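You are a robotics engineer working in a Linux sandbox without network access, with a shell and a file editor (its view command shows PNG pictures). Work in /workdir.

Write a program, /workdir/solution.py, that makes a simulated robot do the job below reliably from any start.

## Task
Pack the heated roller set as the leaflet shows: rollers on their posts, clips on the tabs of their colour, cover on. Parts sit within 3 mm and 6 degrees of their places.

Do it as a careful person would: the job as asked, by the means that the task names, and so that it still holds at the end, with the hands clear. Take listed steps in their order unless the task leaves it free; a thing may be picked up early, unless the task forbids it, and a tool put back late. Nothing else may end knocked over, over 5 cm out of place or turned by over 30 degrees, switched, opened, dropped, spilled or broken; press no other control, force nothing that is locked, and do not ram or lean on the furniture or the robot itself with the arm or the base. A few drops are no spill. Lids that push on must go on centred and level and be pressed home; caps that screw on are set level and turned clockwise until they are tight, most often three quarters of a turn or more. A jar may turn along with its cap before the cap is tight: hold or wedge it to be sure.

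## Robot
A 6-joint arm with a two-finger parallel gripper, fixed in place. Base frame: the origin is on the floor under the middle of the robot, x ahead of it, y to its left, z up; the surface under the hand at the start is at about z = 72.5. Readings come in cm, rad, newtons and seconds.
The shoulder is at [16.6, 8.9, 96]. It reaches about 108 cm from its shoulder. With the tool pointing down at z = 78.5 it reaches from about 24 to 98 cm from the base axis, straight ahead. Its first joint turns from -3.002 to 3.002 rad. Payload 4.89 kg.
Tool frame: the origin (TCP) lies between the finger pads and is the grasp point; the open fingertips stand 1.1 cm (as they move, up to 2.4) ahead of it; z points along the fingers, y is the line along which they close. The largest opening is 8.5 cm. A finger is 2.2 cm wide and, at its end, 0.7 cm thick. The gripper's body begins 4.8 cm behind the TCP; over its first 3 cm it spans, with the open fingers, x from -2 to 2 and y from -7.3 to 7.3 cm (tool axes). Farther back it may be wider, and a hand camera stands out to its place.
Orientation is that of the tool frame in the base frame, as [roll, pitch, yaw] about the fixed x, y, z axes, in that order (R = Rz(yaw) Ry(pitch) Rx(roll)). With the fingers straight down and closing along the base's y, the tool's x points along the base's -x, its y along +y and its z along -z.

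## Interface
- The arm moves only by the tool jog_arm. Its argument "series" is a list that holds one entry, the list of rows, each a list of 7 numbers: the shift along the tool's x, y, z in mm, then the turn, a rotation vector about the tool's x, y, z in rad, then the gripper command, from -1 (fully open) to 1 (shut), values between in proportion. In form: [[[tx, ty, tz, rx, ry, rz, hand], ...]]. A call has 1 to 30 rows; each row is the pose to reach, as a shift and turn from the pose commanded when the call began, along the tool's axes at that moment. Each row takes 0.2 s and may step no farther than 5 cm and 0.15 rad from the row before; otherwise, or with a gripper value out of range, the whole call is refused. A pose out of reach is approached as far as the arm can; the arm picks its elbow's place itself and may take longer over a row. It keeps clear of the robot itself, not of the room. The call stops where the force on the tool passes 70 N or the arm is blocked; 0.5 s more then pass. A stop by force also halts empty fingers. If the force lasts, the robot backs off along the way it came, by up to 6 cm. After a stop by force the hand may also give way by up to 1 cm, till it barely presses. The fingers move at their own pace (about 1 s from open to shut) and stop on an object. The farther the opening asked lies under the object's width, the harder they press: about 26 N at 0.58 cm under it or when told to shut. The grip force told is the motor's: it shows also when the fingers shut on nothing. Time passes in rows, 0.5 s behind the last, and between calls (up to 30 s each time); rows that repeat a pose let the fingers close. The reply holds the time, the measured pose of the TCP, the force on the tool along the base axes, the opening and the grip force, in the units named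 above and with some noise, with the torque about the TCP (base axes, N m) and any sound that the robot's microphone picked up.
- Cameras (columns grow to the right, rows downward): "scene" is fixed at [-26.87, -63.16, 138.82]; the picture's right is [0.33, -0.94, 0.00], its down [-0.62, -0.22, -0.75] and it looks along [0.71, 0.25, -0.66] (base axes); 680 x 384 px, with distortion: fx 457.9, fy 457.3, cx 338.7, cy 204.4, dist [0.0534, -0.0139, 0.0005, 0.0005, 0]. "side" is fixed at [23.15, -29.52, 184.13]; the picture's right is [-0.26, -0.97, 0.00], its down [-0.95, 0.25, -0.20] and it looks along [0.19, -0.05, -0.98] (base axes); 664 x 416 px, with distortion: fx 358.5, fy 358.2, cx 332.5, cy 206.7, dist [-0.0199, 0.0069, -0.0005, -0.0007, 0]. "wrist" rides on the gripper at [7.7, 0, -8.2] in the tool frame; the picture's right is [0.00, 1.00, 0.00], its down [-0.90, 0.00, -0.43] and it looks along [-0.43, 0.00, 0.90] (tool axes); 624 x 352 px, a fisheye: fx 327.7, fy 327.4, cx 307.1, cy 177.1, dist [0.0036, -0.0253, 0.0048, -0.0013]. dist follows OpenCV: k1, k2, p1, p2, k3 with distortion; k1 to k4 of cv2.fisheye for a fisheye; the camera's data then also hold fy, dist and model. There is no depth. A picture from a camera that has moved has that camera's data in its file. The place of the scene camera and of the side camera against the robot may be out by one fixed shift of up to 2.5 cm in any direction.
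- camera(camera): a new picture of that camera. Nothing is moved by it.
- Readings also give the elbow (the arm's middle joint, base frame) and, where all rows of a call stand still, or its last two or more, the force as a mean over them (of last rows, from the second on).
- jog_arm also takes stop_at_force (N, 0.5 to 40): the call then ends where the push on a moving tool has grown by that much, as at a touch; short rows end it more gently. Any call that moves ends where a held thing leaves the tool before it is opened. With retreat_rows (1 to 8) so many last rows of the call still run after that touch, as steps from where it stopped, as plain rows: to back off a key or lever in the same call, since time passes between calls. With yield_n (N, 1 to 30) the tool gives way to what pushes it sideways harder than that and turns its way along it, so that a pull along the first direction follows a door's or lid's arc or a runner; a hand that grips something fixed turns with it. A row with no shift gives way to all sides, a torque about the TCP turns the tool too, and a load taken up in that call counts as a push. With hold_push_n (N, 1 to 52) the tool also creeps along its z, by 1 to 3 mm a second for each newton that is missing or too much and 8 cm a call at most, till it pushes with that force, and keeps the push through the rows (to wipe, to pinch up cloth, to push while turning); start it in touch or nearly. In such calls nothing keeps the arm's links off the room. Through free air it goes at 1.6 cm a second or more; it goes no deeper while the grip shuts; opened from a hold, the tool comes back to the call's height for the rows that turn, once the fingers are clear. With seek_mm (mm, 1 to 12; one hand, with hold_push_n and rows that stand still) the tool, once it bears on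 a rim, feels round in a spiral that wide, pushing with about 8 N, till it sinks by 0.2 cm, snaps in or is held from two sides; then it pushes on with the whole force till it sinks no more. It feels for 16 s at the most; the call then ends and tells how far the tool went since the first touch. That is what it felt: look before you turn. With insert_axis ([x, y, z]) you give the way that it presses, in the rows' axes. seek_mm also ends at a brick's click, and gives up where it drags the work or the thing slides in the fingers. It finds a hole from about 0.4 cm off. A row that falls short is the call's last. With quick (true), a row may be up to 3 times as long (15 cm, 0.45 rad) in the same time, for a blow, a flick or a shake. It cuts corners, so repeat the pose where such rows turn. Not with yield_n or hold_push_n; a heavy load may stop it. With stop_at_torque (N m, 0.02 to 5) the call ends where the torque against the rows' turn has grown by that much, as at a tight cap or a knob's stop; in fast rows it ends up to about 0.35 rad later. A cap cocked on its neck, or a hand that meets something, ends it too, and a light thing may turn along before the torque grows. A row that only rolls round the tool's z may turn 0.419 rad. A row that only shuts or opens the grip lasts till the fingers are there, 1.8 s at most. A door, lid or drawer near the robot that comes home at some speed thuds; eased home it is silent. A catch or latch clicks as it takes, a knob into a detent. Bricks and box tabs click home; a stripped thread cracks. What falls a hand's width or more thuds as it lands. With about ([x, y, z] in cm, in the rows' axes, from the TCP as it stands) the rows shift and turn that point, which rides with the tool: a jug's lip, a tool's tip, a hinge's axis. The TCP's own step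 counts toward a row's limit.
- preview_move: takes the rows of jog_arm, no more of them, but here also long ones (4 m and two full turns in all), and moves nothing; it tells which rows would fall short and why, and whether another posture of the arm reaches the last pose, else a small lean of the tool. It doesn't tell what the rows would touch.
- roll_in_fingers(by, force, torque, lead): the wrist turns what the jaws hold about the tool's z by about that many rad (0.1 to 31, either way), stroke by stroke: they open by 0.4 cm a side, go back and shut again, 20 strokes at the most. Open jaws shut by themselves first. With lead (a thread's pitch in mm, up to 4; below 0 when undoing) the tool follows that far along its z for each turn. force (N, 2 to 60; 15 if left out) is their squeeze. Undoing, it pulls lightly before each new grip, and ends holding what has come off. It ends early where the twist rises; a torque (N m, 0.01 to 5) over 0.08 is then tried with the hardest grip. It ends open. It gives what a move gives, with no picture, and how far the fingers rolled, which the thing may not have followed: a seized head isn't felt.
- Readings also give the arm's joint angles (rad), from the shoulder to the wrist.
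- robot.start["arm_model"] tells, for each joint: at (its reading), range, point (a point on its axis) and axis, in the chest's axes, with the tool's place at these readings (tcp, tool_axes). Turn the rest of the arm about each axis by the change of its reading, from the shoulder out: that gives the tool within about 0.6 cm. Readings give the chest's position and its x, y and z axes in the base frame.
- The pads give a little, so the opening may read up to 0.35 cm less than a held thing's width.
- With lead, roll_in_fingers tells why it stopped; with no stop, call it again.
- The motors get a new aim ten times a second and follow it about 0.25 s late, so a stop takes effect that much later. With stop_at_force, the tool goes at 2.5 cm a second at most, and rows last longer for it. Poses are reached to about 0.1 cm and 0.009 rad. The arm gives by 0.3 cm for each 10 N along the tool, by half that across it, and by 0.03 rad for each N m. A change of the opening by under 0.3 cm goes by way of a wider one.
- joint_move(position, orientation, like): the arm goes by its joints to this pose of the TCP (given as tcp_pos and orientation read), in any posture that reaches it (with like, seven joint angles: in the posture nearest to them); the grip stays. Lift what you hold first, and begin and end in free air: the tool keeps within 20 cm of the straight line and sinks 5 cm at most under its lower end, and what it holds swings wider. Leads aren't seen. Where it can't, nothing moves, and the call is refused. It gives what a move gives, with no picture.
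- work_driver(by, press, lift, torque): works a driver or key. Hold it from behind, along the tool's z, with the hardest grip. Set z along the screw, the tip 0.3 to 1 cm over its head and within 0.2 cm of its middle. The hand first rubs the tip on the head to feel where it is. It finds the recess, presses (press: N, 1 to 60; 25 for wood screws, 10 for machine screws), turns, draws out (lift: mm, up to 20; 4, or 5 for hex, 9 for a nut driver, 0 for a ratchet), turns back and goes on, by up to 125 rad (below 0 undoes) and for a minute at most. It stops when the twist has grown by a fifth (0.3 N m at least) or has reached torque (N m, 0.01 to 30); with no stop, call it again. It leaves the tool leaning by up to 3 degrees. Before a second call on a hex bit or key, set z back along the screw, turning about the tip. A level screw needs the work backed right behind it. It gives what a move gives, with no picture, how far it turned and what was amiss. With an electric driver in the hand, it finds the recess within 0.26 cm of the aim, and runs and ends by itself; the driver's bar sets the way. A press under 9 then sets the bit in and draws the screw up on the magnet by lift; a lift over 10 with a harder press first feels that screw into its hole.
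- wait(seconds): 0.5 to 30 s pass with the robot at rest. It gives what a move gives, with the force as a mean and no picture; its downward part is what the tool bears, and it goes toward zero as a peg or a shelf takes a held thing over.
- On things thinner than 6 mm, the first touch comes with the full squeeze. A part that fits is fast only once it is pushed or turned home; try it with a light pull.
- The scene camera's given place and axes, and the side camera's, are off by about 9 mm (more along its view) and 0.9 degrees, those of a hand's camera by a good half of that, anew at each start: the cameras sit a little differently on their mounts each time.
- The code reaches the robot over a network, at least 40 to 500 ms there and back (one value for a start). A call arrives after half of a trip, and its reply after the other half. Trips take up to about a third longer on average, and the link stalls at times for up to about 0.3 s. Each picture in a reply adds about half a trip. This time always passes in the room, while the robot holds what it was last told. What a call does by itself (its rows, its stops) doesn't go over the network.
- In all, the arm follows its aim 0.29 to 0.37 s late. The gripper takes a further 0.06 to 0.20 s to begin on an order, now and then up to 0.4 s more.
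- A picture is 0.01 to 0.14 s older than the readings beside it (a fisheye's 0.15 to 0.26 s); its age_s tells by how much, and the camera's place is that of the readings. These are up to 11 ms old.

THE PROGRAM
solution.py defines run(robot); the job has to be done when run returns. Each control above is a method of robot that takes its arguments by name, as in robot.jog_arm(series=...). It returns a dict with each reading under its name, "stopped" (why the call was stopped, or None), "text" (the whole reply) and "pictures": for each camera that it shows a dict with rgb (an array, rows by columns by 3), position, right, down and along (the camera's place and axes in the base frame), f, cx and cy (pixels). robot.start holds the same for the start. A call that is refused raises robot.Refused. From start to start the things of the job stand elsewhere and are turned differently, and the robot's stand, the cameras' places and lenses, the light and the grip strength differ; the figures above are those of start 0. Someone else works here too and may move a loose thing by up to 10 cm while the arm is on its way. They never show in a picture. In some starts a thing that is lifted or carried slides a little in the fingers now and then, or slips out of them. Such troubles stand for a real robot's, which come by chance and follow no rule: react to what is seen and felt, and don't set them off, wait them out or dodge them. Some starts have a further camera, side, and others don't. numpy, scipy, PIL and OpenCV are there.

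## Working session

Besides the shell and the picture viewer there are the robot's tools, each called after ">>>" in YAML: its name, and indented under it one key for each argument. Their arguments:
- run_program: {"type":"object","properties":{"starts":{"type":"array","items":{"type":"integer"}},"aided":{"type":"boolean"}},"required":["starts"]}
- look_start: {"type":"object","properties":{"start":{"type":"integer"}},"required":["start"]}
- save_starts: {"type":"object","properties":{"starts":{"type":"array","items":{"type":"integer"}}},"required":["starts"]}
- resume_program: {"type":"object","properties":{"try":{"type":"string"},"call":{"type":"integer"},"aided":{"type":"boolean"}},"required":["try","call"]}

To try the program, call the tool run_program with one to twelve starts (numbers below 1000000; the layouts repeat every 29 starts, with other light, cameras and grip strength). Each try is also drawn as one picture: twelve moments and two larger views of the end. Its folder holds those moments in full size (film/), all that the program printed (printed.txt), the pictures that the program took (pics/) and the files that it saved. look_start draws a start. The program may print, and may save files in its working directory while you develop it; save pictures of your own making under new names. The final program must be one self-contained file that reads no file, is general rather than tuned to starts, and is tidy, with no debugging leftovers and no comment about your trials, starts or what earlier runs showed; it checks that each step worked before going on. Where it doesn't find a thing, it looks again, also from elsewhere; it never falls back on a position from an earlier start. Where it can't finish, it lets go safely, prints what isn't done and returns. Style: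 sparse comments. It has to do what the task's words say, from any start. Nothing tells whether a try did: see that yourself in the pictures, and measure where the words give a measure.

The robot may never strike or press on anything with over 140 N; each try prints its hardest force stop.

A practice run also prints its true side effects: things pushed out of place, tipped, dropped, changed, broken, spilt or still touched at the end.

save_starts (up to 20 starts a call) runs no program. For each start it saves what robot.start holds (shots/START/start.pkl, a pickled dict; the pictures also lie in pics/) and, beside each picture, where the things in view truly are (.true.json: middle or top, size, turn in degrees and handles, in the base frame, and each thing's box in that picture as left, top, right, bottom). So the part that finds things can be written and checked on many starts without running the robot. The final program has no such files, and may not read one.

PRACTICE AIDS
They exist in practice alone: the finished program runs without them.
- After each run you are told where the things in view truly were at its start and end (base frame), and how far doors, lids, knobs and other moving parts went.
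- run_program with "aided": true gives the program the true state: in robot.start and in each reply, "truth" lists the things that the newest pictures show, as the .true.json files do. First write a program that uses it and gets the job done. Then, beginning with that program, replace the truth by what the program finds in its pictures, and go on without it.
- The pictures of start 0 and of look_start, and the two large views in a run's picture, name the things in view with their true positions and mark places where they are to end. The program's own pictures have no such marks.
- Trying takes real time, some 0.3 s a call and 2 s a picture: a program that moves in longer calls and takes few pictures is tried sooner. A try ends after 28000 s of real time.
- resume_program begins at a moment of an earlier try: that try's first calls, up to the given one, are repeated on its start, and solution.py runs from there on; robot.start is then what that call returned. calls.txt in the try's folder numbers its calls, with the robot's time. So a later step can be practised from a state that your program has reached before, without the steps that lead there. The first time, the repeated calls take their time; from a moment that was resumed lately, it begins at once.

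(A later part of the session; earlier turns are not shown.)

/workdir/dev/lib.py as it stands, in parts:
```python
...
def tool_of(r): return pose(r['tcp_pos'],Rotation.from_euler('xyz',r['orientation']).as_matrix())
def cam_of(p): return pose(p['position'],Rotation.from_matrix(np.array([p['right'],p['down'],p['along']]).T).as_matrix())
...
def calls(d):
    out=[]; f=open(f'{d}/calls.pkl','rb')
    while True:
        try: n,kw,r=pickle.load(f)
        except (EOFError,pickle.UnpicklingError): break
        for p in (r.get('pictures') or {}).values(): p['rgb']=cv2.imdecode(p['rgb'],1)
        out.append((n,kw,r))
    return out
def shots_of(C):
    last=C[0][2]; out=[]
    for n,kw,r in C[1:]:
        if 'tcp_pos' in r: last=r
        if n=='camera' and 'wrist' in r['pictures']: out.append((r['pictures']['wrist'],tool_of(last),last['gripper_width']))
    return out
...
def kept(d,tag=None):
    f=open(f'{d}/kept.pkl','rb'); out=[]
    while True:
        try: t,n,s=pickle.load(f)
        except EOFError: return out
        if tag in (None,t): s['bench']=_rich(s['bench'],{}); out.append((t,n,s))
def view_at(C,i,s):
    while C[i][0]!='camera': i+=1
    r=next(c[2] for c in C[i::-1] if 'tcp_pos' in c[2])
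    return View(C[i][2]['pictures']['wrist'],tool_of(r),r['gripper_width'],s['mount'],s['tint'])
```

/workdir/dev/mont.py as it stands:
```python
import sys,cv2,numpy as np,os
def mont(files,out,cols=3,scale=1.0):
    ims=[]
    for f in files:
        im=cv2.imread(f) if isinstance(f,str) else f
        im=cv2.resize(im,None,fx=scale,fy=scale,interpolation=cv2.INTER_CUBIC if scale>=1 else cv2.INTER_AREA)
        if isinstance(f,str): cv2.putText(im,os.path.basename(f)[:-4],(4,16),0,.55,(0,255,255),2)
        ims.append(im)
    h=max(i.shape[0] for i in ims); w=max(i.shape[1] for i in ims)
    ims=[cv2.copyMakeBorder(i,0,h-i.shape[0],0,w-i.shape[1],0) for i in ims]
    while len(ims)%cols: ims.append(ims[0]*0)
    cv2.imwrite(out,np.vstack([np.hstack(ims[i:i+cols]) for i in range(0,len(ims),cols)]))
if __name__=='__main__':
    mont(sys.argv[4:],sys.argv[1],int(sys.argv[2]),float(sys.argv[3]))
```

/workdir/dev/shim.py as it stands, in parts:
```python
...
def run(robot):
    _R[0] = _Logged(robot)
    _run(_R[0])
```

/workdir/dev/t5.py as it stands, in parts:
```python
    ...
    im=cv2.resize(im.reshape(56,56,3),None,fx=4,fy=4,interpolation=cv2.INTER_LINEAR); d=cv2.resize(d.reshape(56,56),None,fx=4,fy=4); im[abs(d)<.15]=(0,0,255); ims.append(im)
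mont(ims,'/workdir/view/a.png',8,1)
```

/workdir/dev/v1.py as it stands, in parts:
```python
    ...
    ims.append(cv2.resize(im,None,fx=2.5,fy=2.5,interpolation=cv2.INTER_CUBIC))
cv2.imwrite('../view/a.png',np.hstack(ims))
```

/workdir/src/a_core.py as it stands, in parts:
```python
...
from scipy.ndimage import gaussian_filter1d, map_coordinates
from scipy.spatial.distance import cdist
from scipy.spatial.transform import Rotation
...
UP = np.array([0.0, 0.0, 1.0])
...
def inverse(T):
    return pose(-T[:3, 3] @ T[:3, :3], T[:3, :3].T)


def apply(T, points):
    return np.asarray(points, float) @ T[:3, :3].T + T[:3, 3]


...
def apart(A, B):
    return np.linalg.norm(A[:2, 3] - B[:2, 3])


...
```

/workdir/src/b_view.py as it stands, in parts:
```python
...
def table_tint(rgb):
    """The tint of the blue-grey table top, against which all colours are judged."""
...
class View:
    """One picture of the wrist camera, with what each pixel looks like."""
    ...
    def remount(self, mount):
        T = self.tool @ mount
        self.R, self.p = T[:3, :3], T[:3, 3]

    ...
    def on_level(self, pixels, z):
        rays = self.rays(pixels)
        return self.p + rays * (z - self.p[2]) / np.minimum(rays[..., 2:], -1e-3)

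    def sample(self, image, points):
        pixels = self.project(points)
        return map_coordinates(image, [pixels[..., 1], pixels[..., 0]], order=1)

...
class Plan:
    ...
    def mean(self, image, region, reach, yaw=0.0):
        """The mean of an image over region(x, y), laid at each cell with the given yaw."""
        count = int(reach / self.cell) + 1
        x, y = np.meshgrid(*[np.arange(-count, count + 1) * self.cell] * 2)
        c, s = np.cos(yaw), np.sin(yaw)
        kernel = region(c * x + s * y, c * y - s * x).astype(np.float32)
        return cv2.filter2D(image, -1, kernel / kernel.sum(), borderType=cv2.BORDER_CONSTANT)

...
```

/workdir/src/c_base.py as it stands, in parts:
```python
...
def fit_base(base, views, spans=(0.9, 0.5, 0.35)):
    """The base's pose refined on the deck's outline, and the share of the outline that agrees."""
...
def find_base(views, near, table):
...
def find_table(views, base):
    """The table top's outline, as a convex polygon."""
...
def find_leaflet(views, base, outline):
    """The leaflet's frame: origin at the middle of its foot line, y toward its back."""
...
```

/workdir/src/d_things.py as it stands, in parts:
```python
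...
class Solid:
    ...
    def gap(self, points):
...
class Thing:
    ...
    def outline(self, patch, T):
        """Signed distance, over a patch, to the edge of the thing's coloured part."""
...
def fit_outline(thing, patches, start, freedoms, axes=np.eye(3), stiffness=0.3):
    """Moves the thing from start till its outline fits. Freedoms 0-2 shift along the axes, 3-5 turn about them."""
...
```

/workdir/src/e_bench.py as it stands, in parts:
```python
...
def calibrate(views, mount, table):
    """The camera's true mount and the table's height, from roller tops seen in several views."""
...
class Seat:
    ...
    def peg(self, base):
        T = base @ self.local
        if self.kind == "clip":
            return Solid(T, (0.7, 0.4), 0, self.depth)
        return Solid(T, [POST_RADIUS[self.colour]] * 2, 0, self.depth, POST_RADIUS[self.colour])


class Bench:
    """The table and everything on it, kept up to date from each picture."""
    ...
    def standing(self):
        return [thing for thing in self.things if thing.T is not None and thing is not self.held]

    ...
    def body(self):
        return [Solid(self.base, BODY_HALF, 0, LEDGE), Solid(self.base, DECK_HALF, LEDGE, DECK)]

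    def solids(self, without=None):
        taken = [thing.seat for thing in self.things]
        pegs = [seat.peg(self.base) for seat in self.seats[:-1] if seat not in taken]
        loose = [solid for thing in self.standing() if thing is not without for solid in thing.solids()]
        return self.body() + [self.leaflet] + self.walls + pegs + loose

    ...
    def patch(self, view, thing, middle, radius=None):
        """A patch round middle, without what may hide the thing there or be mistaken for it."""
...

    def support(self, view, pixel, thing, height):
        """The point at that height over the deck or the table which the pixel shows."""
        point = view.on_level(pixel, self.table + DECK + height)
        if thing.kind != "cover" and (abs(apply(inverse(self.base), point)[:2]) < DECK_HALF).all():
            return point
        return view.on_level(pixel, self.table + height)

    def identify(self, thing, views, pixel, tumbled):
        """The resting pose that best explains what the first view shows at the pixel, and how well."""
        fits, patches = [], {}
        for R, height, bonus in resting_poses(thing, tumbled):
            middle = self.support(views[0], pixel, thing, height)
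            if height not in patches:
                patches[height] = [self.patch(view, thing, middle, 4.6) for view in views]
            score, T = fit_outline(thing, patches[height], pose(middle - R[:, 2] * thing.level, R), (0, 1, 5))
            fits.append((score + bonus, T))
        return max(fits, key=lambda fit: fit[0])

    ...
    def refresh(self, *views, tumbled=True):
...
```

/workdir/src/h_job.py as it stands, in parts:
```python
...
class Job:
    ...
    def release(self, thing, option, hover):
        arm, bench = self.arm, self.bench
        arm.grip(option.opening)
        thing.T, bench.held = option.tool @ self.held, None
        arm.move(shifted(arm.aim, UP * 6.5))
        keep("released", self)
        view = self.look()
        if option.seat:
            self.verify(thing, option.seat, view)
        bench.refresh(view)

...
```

View /workdir/runs/009_start0/film.png

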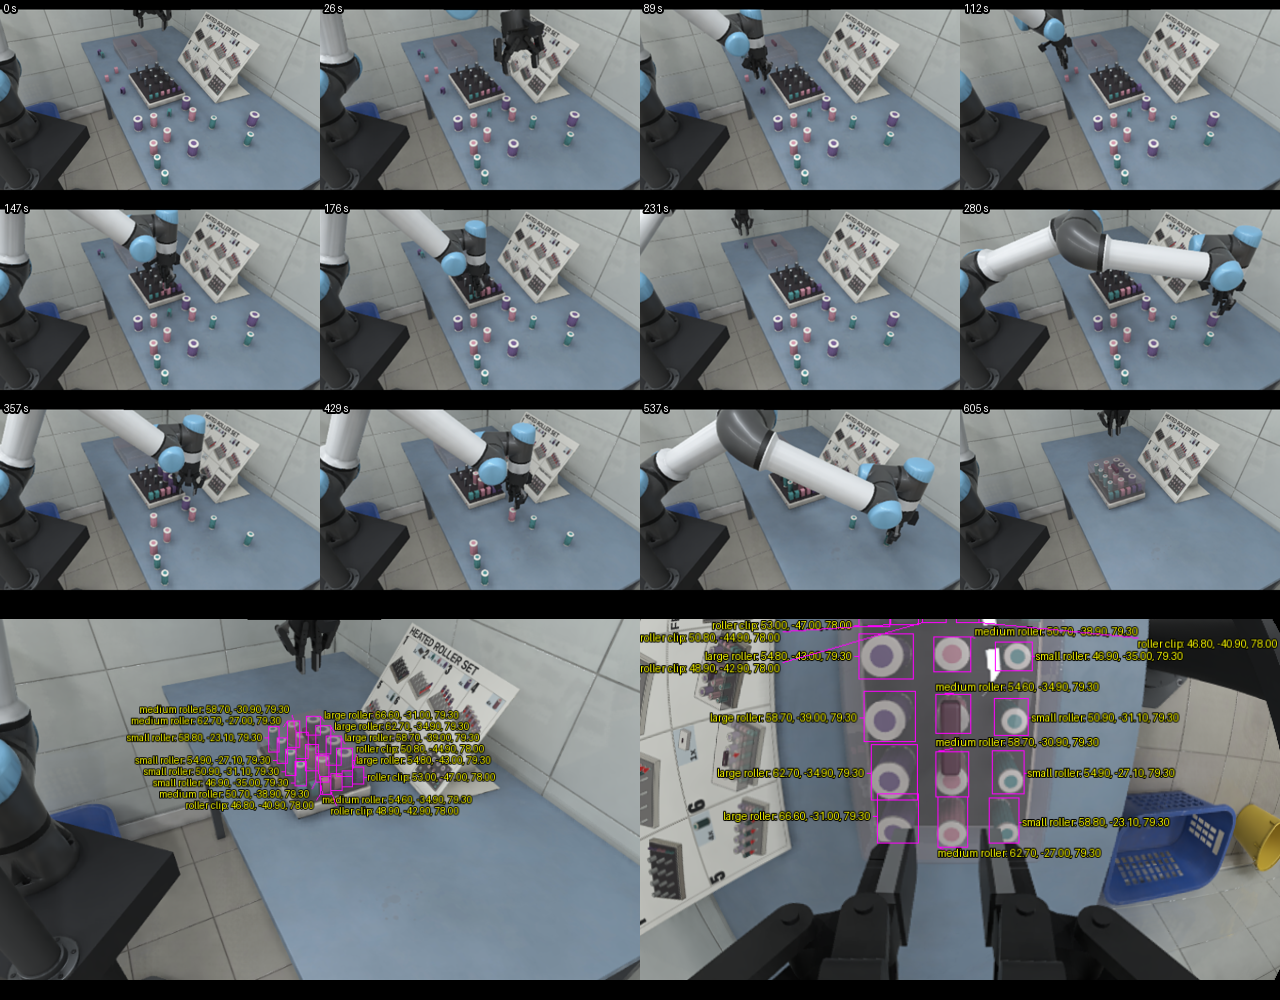

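```bash
cd /workdir/runs/009_start0; awk '$1>=70 && $1<=99' log.txt | cut -c1-150; grep " base " log.txt | cut -c15- | tr '\n' ';'; cd ../../dev; cat > v2.py <<'E'
from lib import *
C=calls(sys.argv[1]); ims=[]
for i in map(int,sys.argv[2:]):
    while C[i][0]!='camera': i+=1
    im=C[i][2]['pictures']['wrist']['rgb'][...,::-1].copy(); cv2.putText(im,str(i),(5,20),0,.7,(0,255,255),2); ims.append(im)
mont(ims,'/workdir/view/a.png',2,1)
E
python v2.py ../runs/009_start0 72 76 78 89 91 99
```

```text
 70  206  336 verify a teal clip (array([ 0.01, -0.02]), np.float64(-0.8))
 72  212  344 examine a purple clip 1.013 [76.46 10.02 72.53] [0. 0. 1.]
 72  212  344 grasp a purple clip 0.0 [76.46 10.02 76.03] [ 0.  0. -1.] 3.2
 74  218  351 closed 0.03 [-0.08 -0.01 -0.  ]
 75  220  353 missed [-0.08 -0.01 -0.  ]
 77  222  357 search ['a purple clip'] [76.46 10.02 72.53]
 81  231  373 examine a purple clip 1.018 [86.   10.87 72.53] [0. 0. 1.]
 81  231  373 grasp a purple clip 2.0 [86.33 10.96 75.99] [-0.23 -0.06 -0.97] 3.2
 83  238  381 closed 1.8 [-0.03 -0.02  0.  ]
 83  238  381 place a purple clip False 3.0 [73.75  4.53 76.  ] [-0.18  0.15 -0.97]
 85  242  391 grip a purple clip 0.989 0.991 [ 0.06 -0.   -0.16] [ 0.   -0.22 -0.  ]
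 86  247  400 lower 0.04 [-0.02  0.  ] True [0.9, -0.4, 0.6] 1.8
 91  253  412 examine a purple clip 1.012 [73.45  4.72 72.53] [0. 0. 1.]
 91  253  412 grasp a purple clip 0.1 [73.45  4.72 76.03] [ 0.  0. -1.] 3.2
 93  260  420 closed 1.81 [0.07 0.03 0.04]
 93  260  420 place a purple clip True 2.8 [ 50.97 -45.02  79.87] [-0.  0. -1.]
 95  265  434 grip a purple clip 0.982 0.984 [-0.07  0.   -0.2 ] [ 0.  -1.6 -0. ]
 95  265  434 base [0.04 0.04] -0.04 0.6
 96  271  444 lower 0.01 [-0.02  0.04] True [0.2, -0.7, 1.6] 1.81
 99  274  450 verify a purple clip (array([-0.19, -0.06]), np.float64(-0.2))
base [-0.    0.05] -0.09 0.69;base [0.03 0.02] -0.04 0.69;base [0.01 0.01] 0.09 0.79;base [-0.03  0.03] -0.04 0.86;base [-0.01  0.02] 0.04 0.87;base [0.04 0.04] -0.04 0.6;base [ 0.02 -0.  ] -0.04 0.57;base [0.05 0.04] 0.12 0.53;base [0.02 0.03] 0.1 0.56;base [-0.01 -0.  ] -0.02 0.64;base [0.03 0.04] -0.06 0.71;base [-0.01  0.02] -0.06 0.55;base [-0.01  0.01] 0.03 0.45;base [-0. -0.] 0.13 0.0;base [0.01 0.04] -0.03 0.53;base [0.01 0.  ] -0.0 0.59;base [-0.    0.01] -0.0 0.61;base [-0.    0.07] 0.03 0.52;
```

View /workdir/view/a.png

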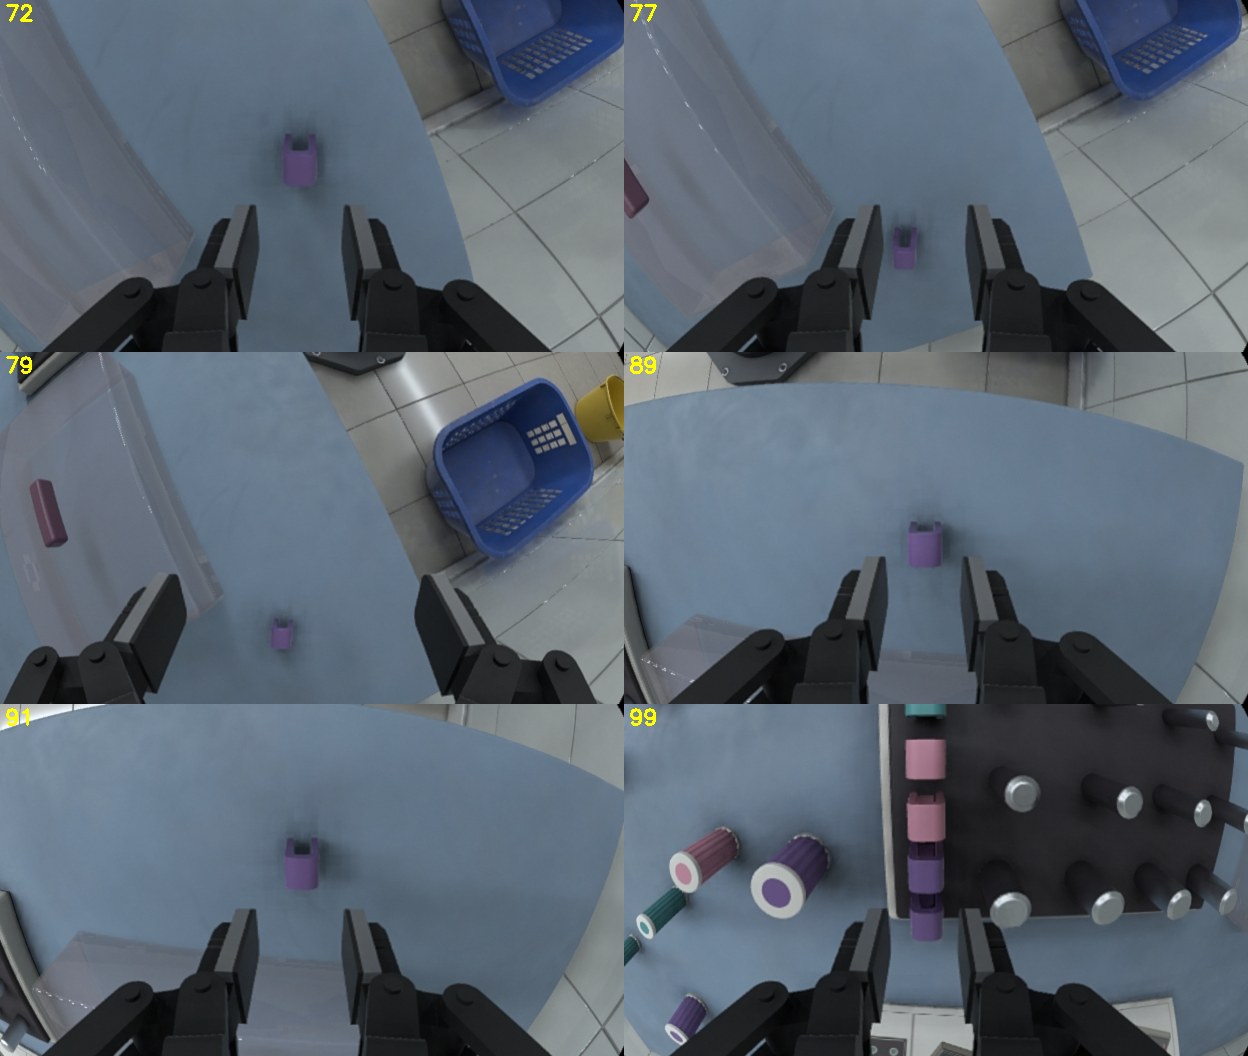

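```bash
cd /workdir/dev; cat >> lib.py <<'E'
def show_patch(p,th,T,k=4):
    im=np.repeat((p.seen*255).astype('u1')[:,None],3,1); im[~p.usable]=im[~p.usable]//2+np.array((110,0,0),'u1'); im[p.doubtful&p.usable,0]//=3; im[p.doubtful&p.usable,1]|=60
    im=cv2.resize(im.reshape(56,56,3),None,fx=k,fy=k,interpolation=cv2.INTER_LINEAR); d=cv2.resize(th.outline(p,T).reshape(56,56),None,fx=k,fy=k); im[abs(d)<.15]=(0,0,255); return im
def rgb_patch(v,p,k=4):
    pts=p.eye+np.c_[p.grid/p.focal,np.ones(len(p.grid))]@p.R.T
    im=np.dstack([v.sample(v.rgb[...,c].astype('f4'),pts).reshape(56,56) for c in (2,1,0)]).astype('u1')
    return cv2.resize(im,None,fx=k,fy=k,interpolation=cv2.INTER_CUBIC)
E
cat > t12.py <<'E'
from lib import *
d=sys.argv[1]; C=calls(d); a=[]; b=[]
for t,n,s in kept(d,'released')[:7]:
    B=s['bench']; v=view_at(C,n,s)
    th=min(B.standing(),key=lambda t:apart(t.T,v.tool)); seat=min(B.seats,key=lambda x:apart(B.base@x.local,th.T)); place=B.base@seat.local
    if apart(place,th.T)>1: continue
    p=B.patch(v,th,apply(place,UP*th.level)); sc,T=fit_outline(th,[p],place,(0,1,5)); print(n,th,sc,(inverse(place)@T)[:2,3])
    a.append(show_patch(p,th,T)); b.append(rgb_patch(v,p))
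mont(a+b,'../view/a.png',len(a),1)
E
python t12.py ../runs/009_start0
```

```text
29 a purple clip 0.9853737118930309 [ 0.01 -0.03]
39 a pink clip 0.9179535568364162 [0.22 0.01]
49 a pink clip 0.9572500537141283 [-0.16 -0.04]
59 a teal clip 0.9968286632064213 [-0.05  0.  ]
69 a teal clip 0.9983413569258808 [ 0.01 -0.02]
98 a purple clip 0.9849278094432712 [-0.19 -0.06]
```

View /workdir/view/a.png

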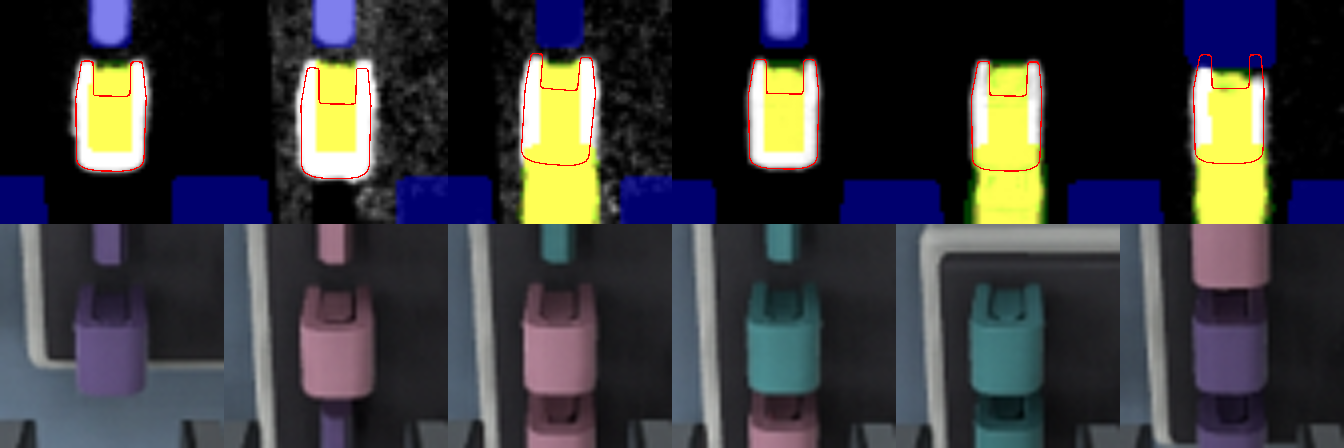

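```bash
cd /workdir/dev; cat > p1.py <<'E'
from lib import *
import cProfile,pstats
C=calls('../runs/009_start0'); S=C[0][2]; M=inverse(tool_of(S))@cam_of(S['pictures']['wrist'])
sh=shots_of(C); tint=table_tint(sh[0][0]['rgb'])
def go():
    V=[View(p,T,w,M,tint) for p,T,w in sh[:9]]
    b=find_base(V[:1],V[0].on_level(V[0].middle,72.5),72.5)
    M2,z,ok=calibrate(V,M,72.5)
    for v in V: v.remount(M2)
    b[2,3]=z; b,sh_=fit_base(b,V,(1.5,.9,.5,.35))
    o=find_table(V,b); B=Bench(b,o,find_leaflet(V,b,o)); B.refresh(*V,tumbled=False)
cProfile.run('go()','/tmp/p'); pstats.Stats('/tmp/p').sort_stats('cumtime').print_stats(22)
E
python p1.py | tail -28 | cut -c1-120
```

```text
   Ordered by: cumulative time
   List reduced from 343 to 22 due to restriction <22>

   ncalls  tottime  percall  cumtime  percall filename:lineno(function)
        1    0.000    0.000   25.693   25.693 {built-in method builtins.exec}
        1    0.001    0.001   25.692   25.692 <string>:1(<module>)
        1    0.000    0.000   25.691   25.691 /workdir/dev/p1.py:5(go)
       41    0.077    0.002   16.587    0.405 /workdir/src/d_things.py:168(find_discs)
      375    0.062    0.000   16.554    0.044 /workdir/src/b_view.py:132(mean)
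      375   16.375    0.044   16.375    0.044 {filter2D}
        1    0.005    0.005   11.065   11.065 /workdir/src/e_bench.py:5(calibrate)
        1    0.000    0.000    8.400    8.400 /workdir/src/e_bench.py:216(refresh)
       27    0.001    0.000    5.582    0.207 /workdir/src/e_bench.py:158(discover_rollers)
        3    0.004    0.001    4.999    1.666 /workdir/src/b_view.py:140(best)
      876    0.400    0.000    3.163    0.004 /workdir/src/a_core.py:112(minimise)
        1    0.001    0.001    2.970    2.970 /workdir/src/c_base.py:89(find_leaflet)
       81    0.019    0.000    2.872    0.035 /workdir/src/c_base.py:103(score)
     2988    2.309    0.001    2.644    0.001 /workdir/src/b_view.py:58(project)
      430    0.063    0.000    2.598    0.006 /workdir/src/d_things.py:152(measure_disc)
       60    0.039    0.001    2.344    0.039 /workdir/src/b_view.py:117(warp)
       34    0.001    0.000    2.294    0.067 /workdir/src/d_things.py:135(fit_outline)
       27    0.010    0.000    2.243    0.083 /workdir/src/e_bench.py:164(discover_blobs)
        1    0.000    0.000    2.183    2.183 /workdir/src/c_base.py:47(find_base)
  240/224    0.001    0.000    2.181    0.010 {built-in method builtins.max}
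       15    0.000    0.000    2.179    0.145 /workdir/src/e_bench.py:181(<genexpr>)
        8    0.001    0.000    2.179    0.272 /workdir/src/e_bench.py:134(identify)
```

```bash
cd /workdir/dev; python - <<'E'
import numpy as np,cv2,time
from scipy.signal import fftconvolve
for n,k in ((528,15),(528,25),(528,37),(240,87),(200,85)):
    a=np.random.rand(n,n).astype('f4'); K=(np.random.rand(k,k)>.5).astype('f4')
    t=time.time(); [cv2.filter2D(a,-1,K,borderType=0) for _ in range(5)]; t1=time.time(); [fftconvolve(a,K,'same') for _ in range(5)]; t2=time.time()
    print(n,k,(t1-t)/5,(t2-t1)/5)
E
```

```text
528 15 0.0962836742401123 0.015218400955200195
528 25 0.10203876495361328 0.014538860321044922
528 37 0.10250964164733886 0.011895036697387696
240 87 0.018123722076416014 0.0028831958770751953
200 85 0.013751745223999023 0.0016313552856445312
```

```bash
cd /workdir; python - <<'E'
def sub(f,a,b):
    s=open(f).read(); assert s.count(a)==1,(f,a,s.count(a)); open(f,'w').write(s.replace(a,b))
sub('src/a_core.py','from scipy.spatial.distance','from scipy.signal import fftconvolve\nfrom scipy.spatial.distance')
sub('src/b_view.py','return cv2.filter2D(image, -1, kernel / kernel.sum(), borderType=cv2.BORDER_CONSTANT)','return fftconvolve(image, kernel[::-1, ::-1] / kernel.sum(), "same")')

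# bench
sub('src/e_bench.py','''    def solids(self, without=None):
        taken = [thing.seat for thing in self.things]
        pegs = [seat.peg(self.base) for seat in self.seats[:-1] if seat not in taken]
        loose = [solid for thing in self.standing() if thing is not without for solid in thing.solids()]
''','''    def free_seats(self, thing):
        taken = [other.seat for other in self.things if other is not thing]
        return [s for s in self.seats if (s.kind, s.colour) == (thing.kind, thing.colour) and s not in taken]

    def solids(self, without=()):
        taken = [thing.seat for thing in self.things]
        pegs = [seat.peg(self.base) for seat in self.seats[:-1] if seat not in taken]
        loose = [solid for thing in self.standing() if thing not in without for solid in thing.solids()]
''')
s=open('src/e_bench.py').read()
a=s.index('    def support(self'); b=s.index('    def identify')
s=s[:a]+'''    def floors(self, thing):
        """The levels on which a thing may rest, from the top down, each with the solid that bears it."""
        cover = self.things[-1]
        if thing.kind == "cover":
            return []
        return cover.solids()[:1] * (cover in self.standing()) + self.body()[1:]

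    def support(self, view, pixel, thing, height):
        """The point at that height over the cover, the deck or the table which the pixel shows."""
        for solid in self.floors(thing):
            point = view.on_level(pixel, solid.top + height)
            if solid.gap(point - UP * (height + 0.1)) < 0:
                return point
        return view.on_level(pixel, self.table + height)

'''+s[b:]
open('src/e_bench.py','w').write(s)
E
sed -n '/def discover_rollers/,/def confirm/p' src/e_bench.py | head -5
```

```text
    def discover_rollers(self, view, colour):
        for centre in find_discs(view, colour, self.table + ROLLER_LENGTH) if self.wanted(colour, "roller") else []:
            on_base = self.body()[0].gap(centre - 4 * UP) < 0
            if self.wanted(colour, "roller") and self.vacant(centre - 3 * UP) and not on_base:
                self.found(colour, "roller", pose(centre - UP * ROLLER_LENGTH), view)
```

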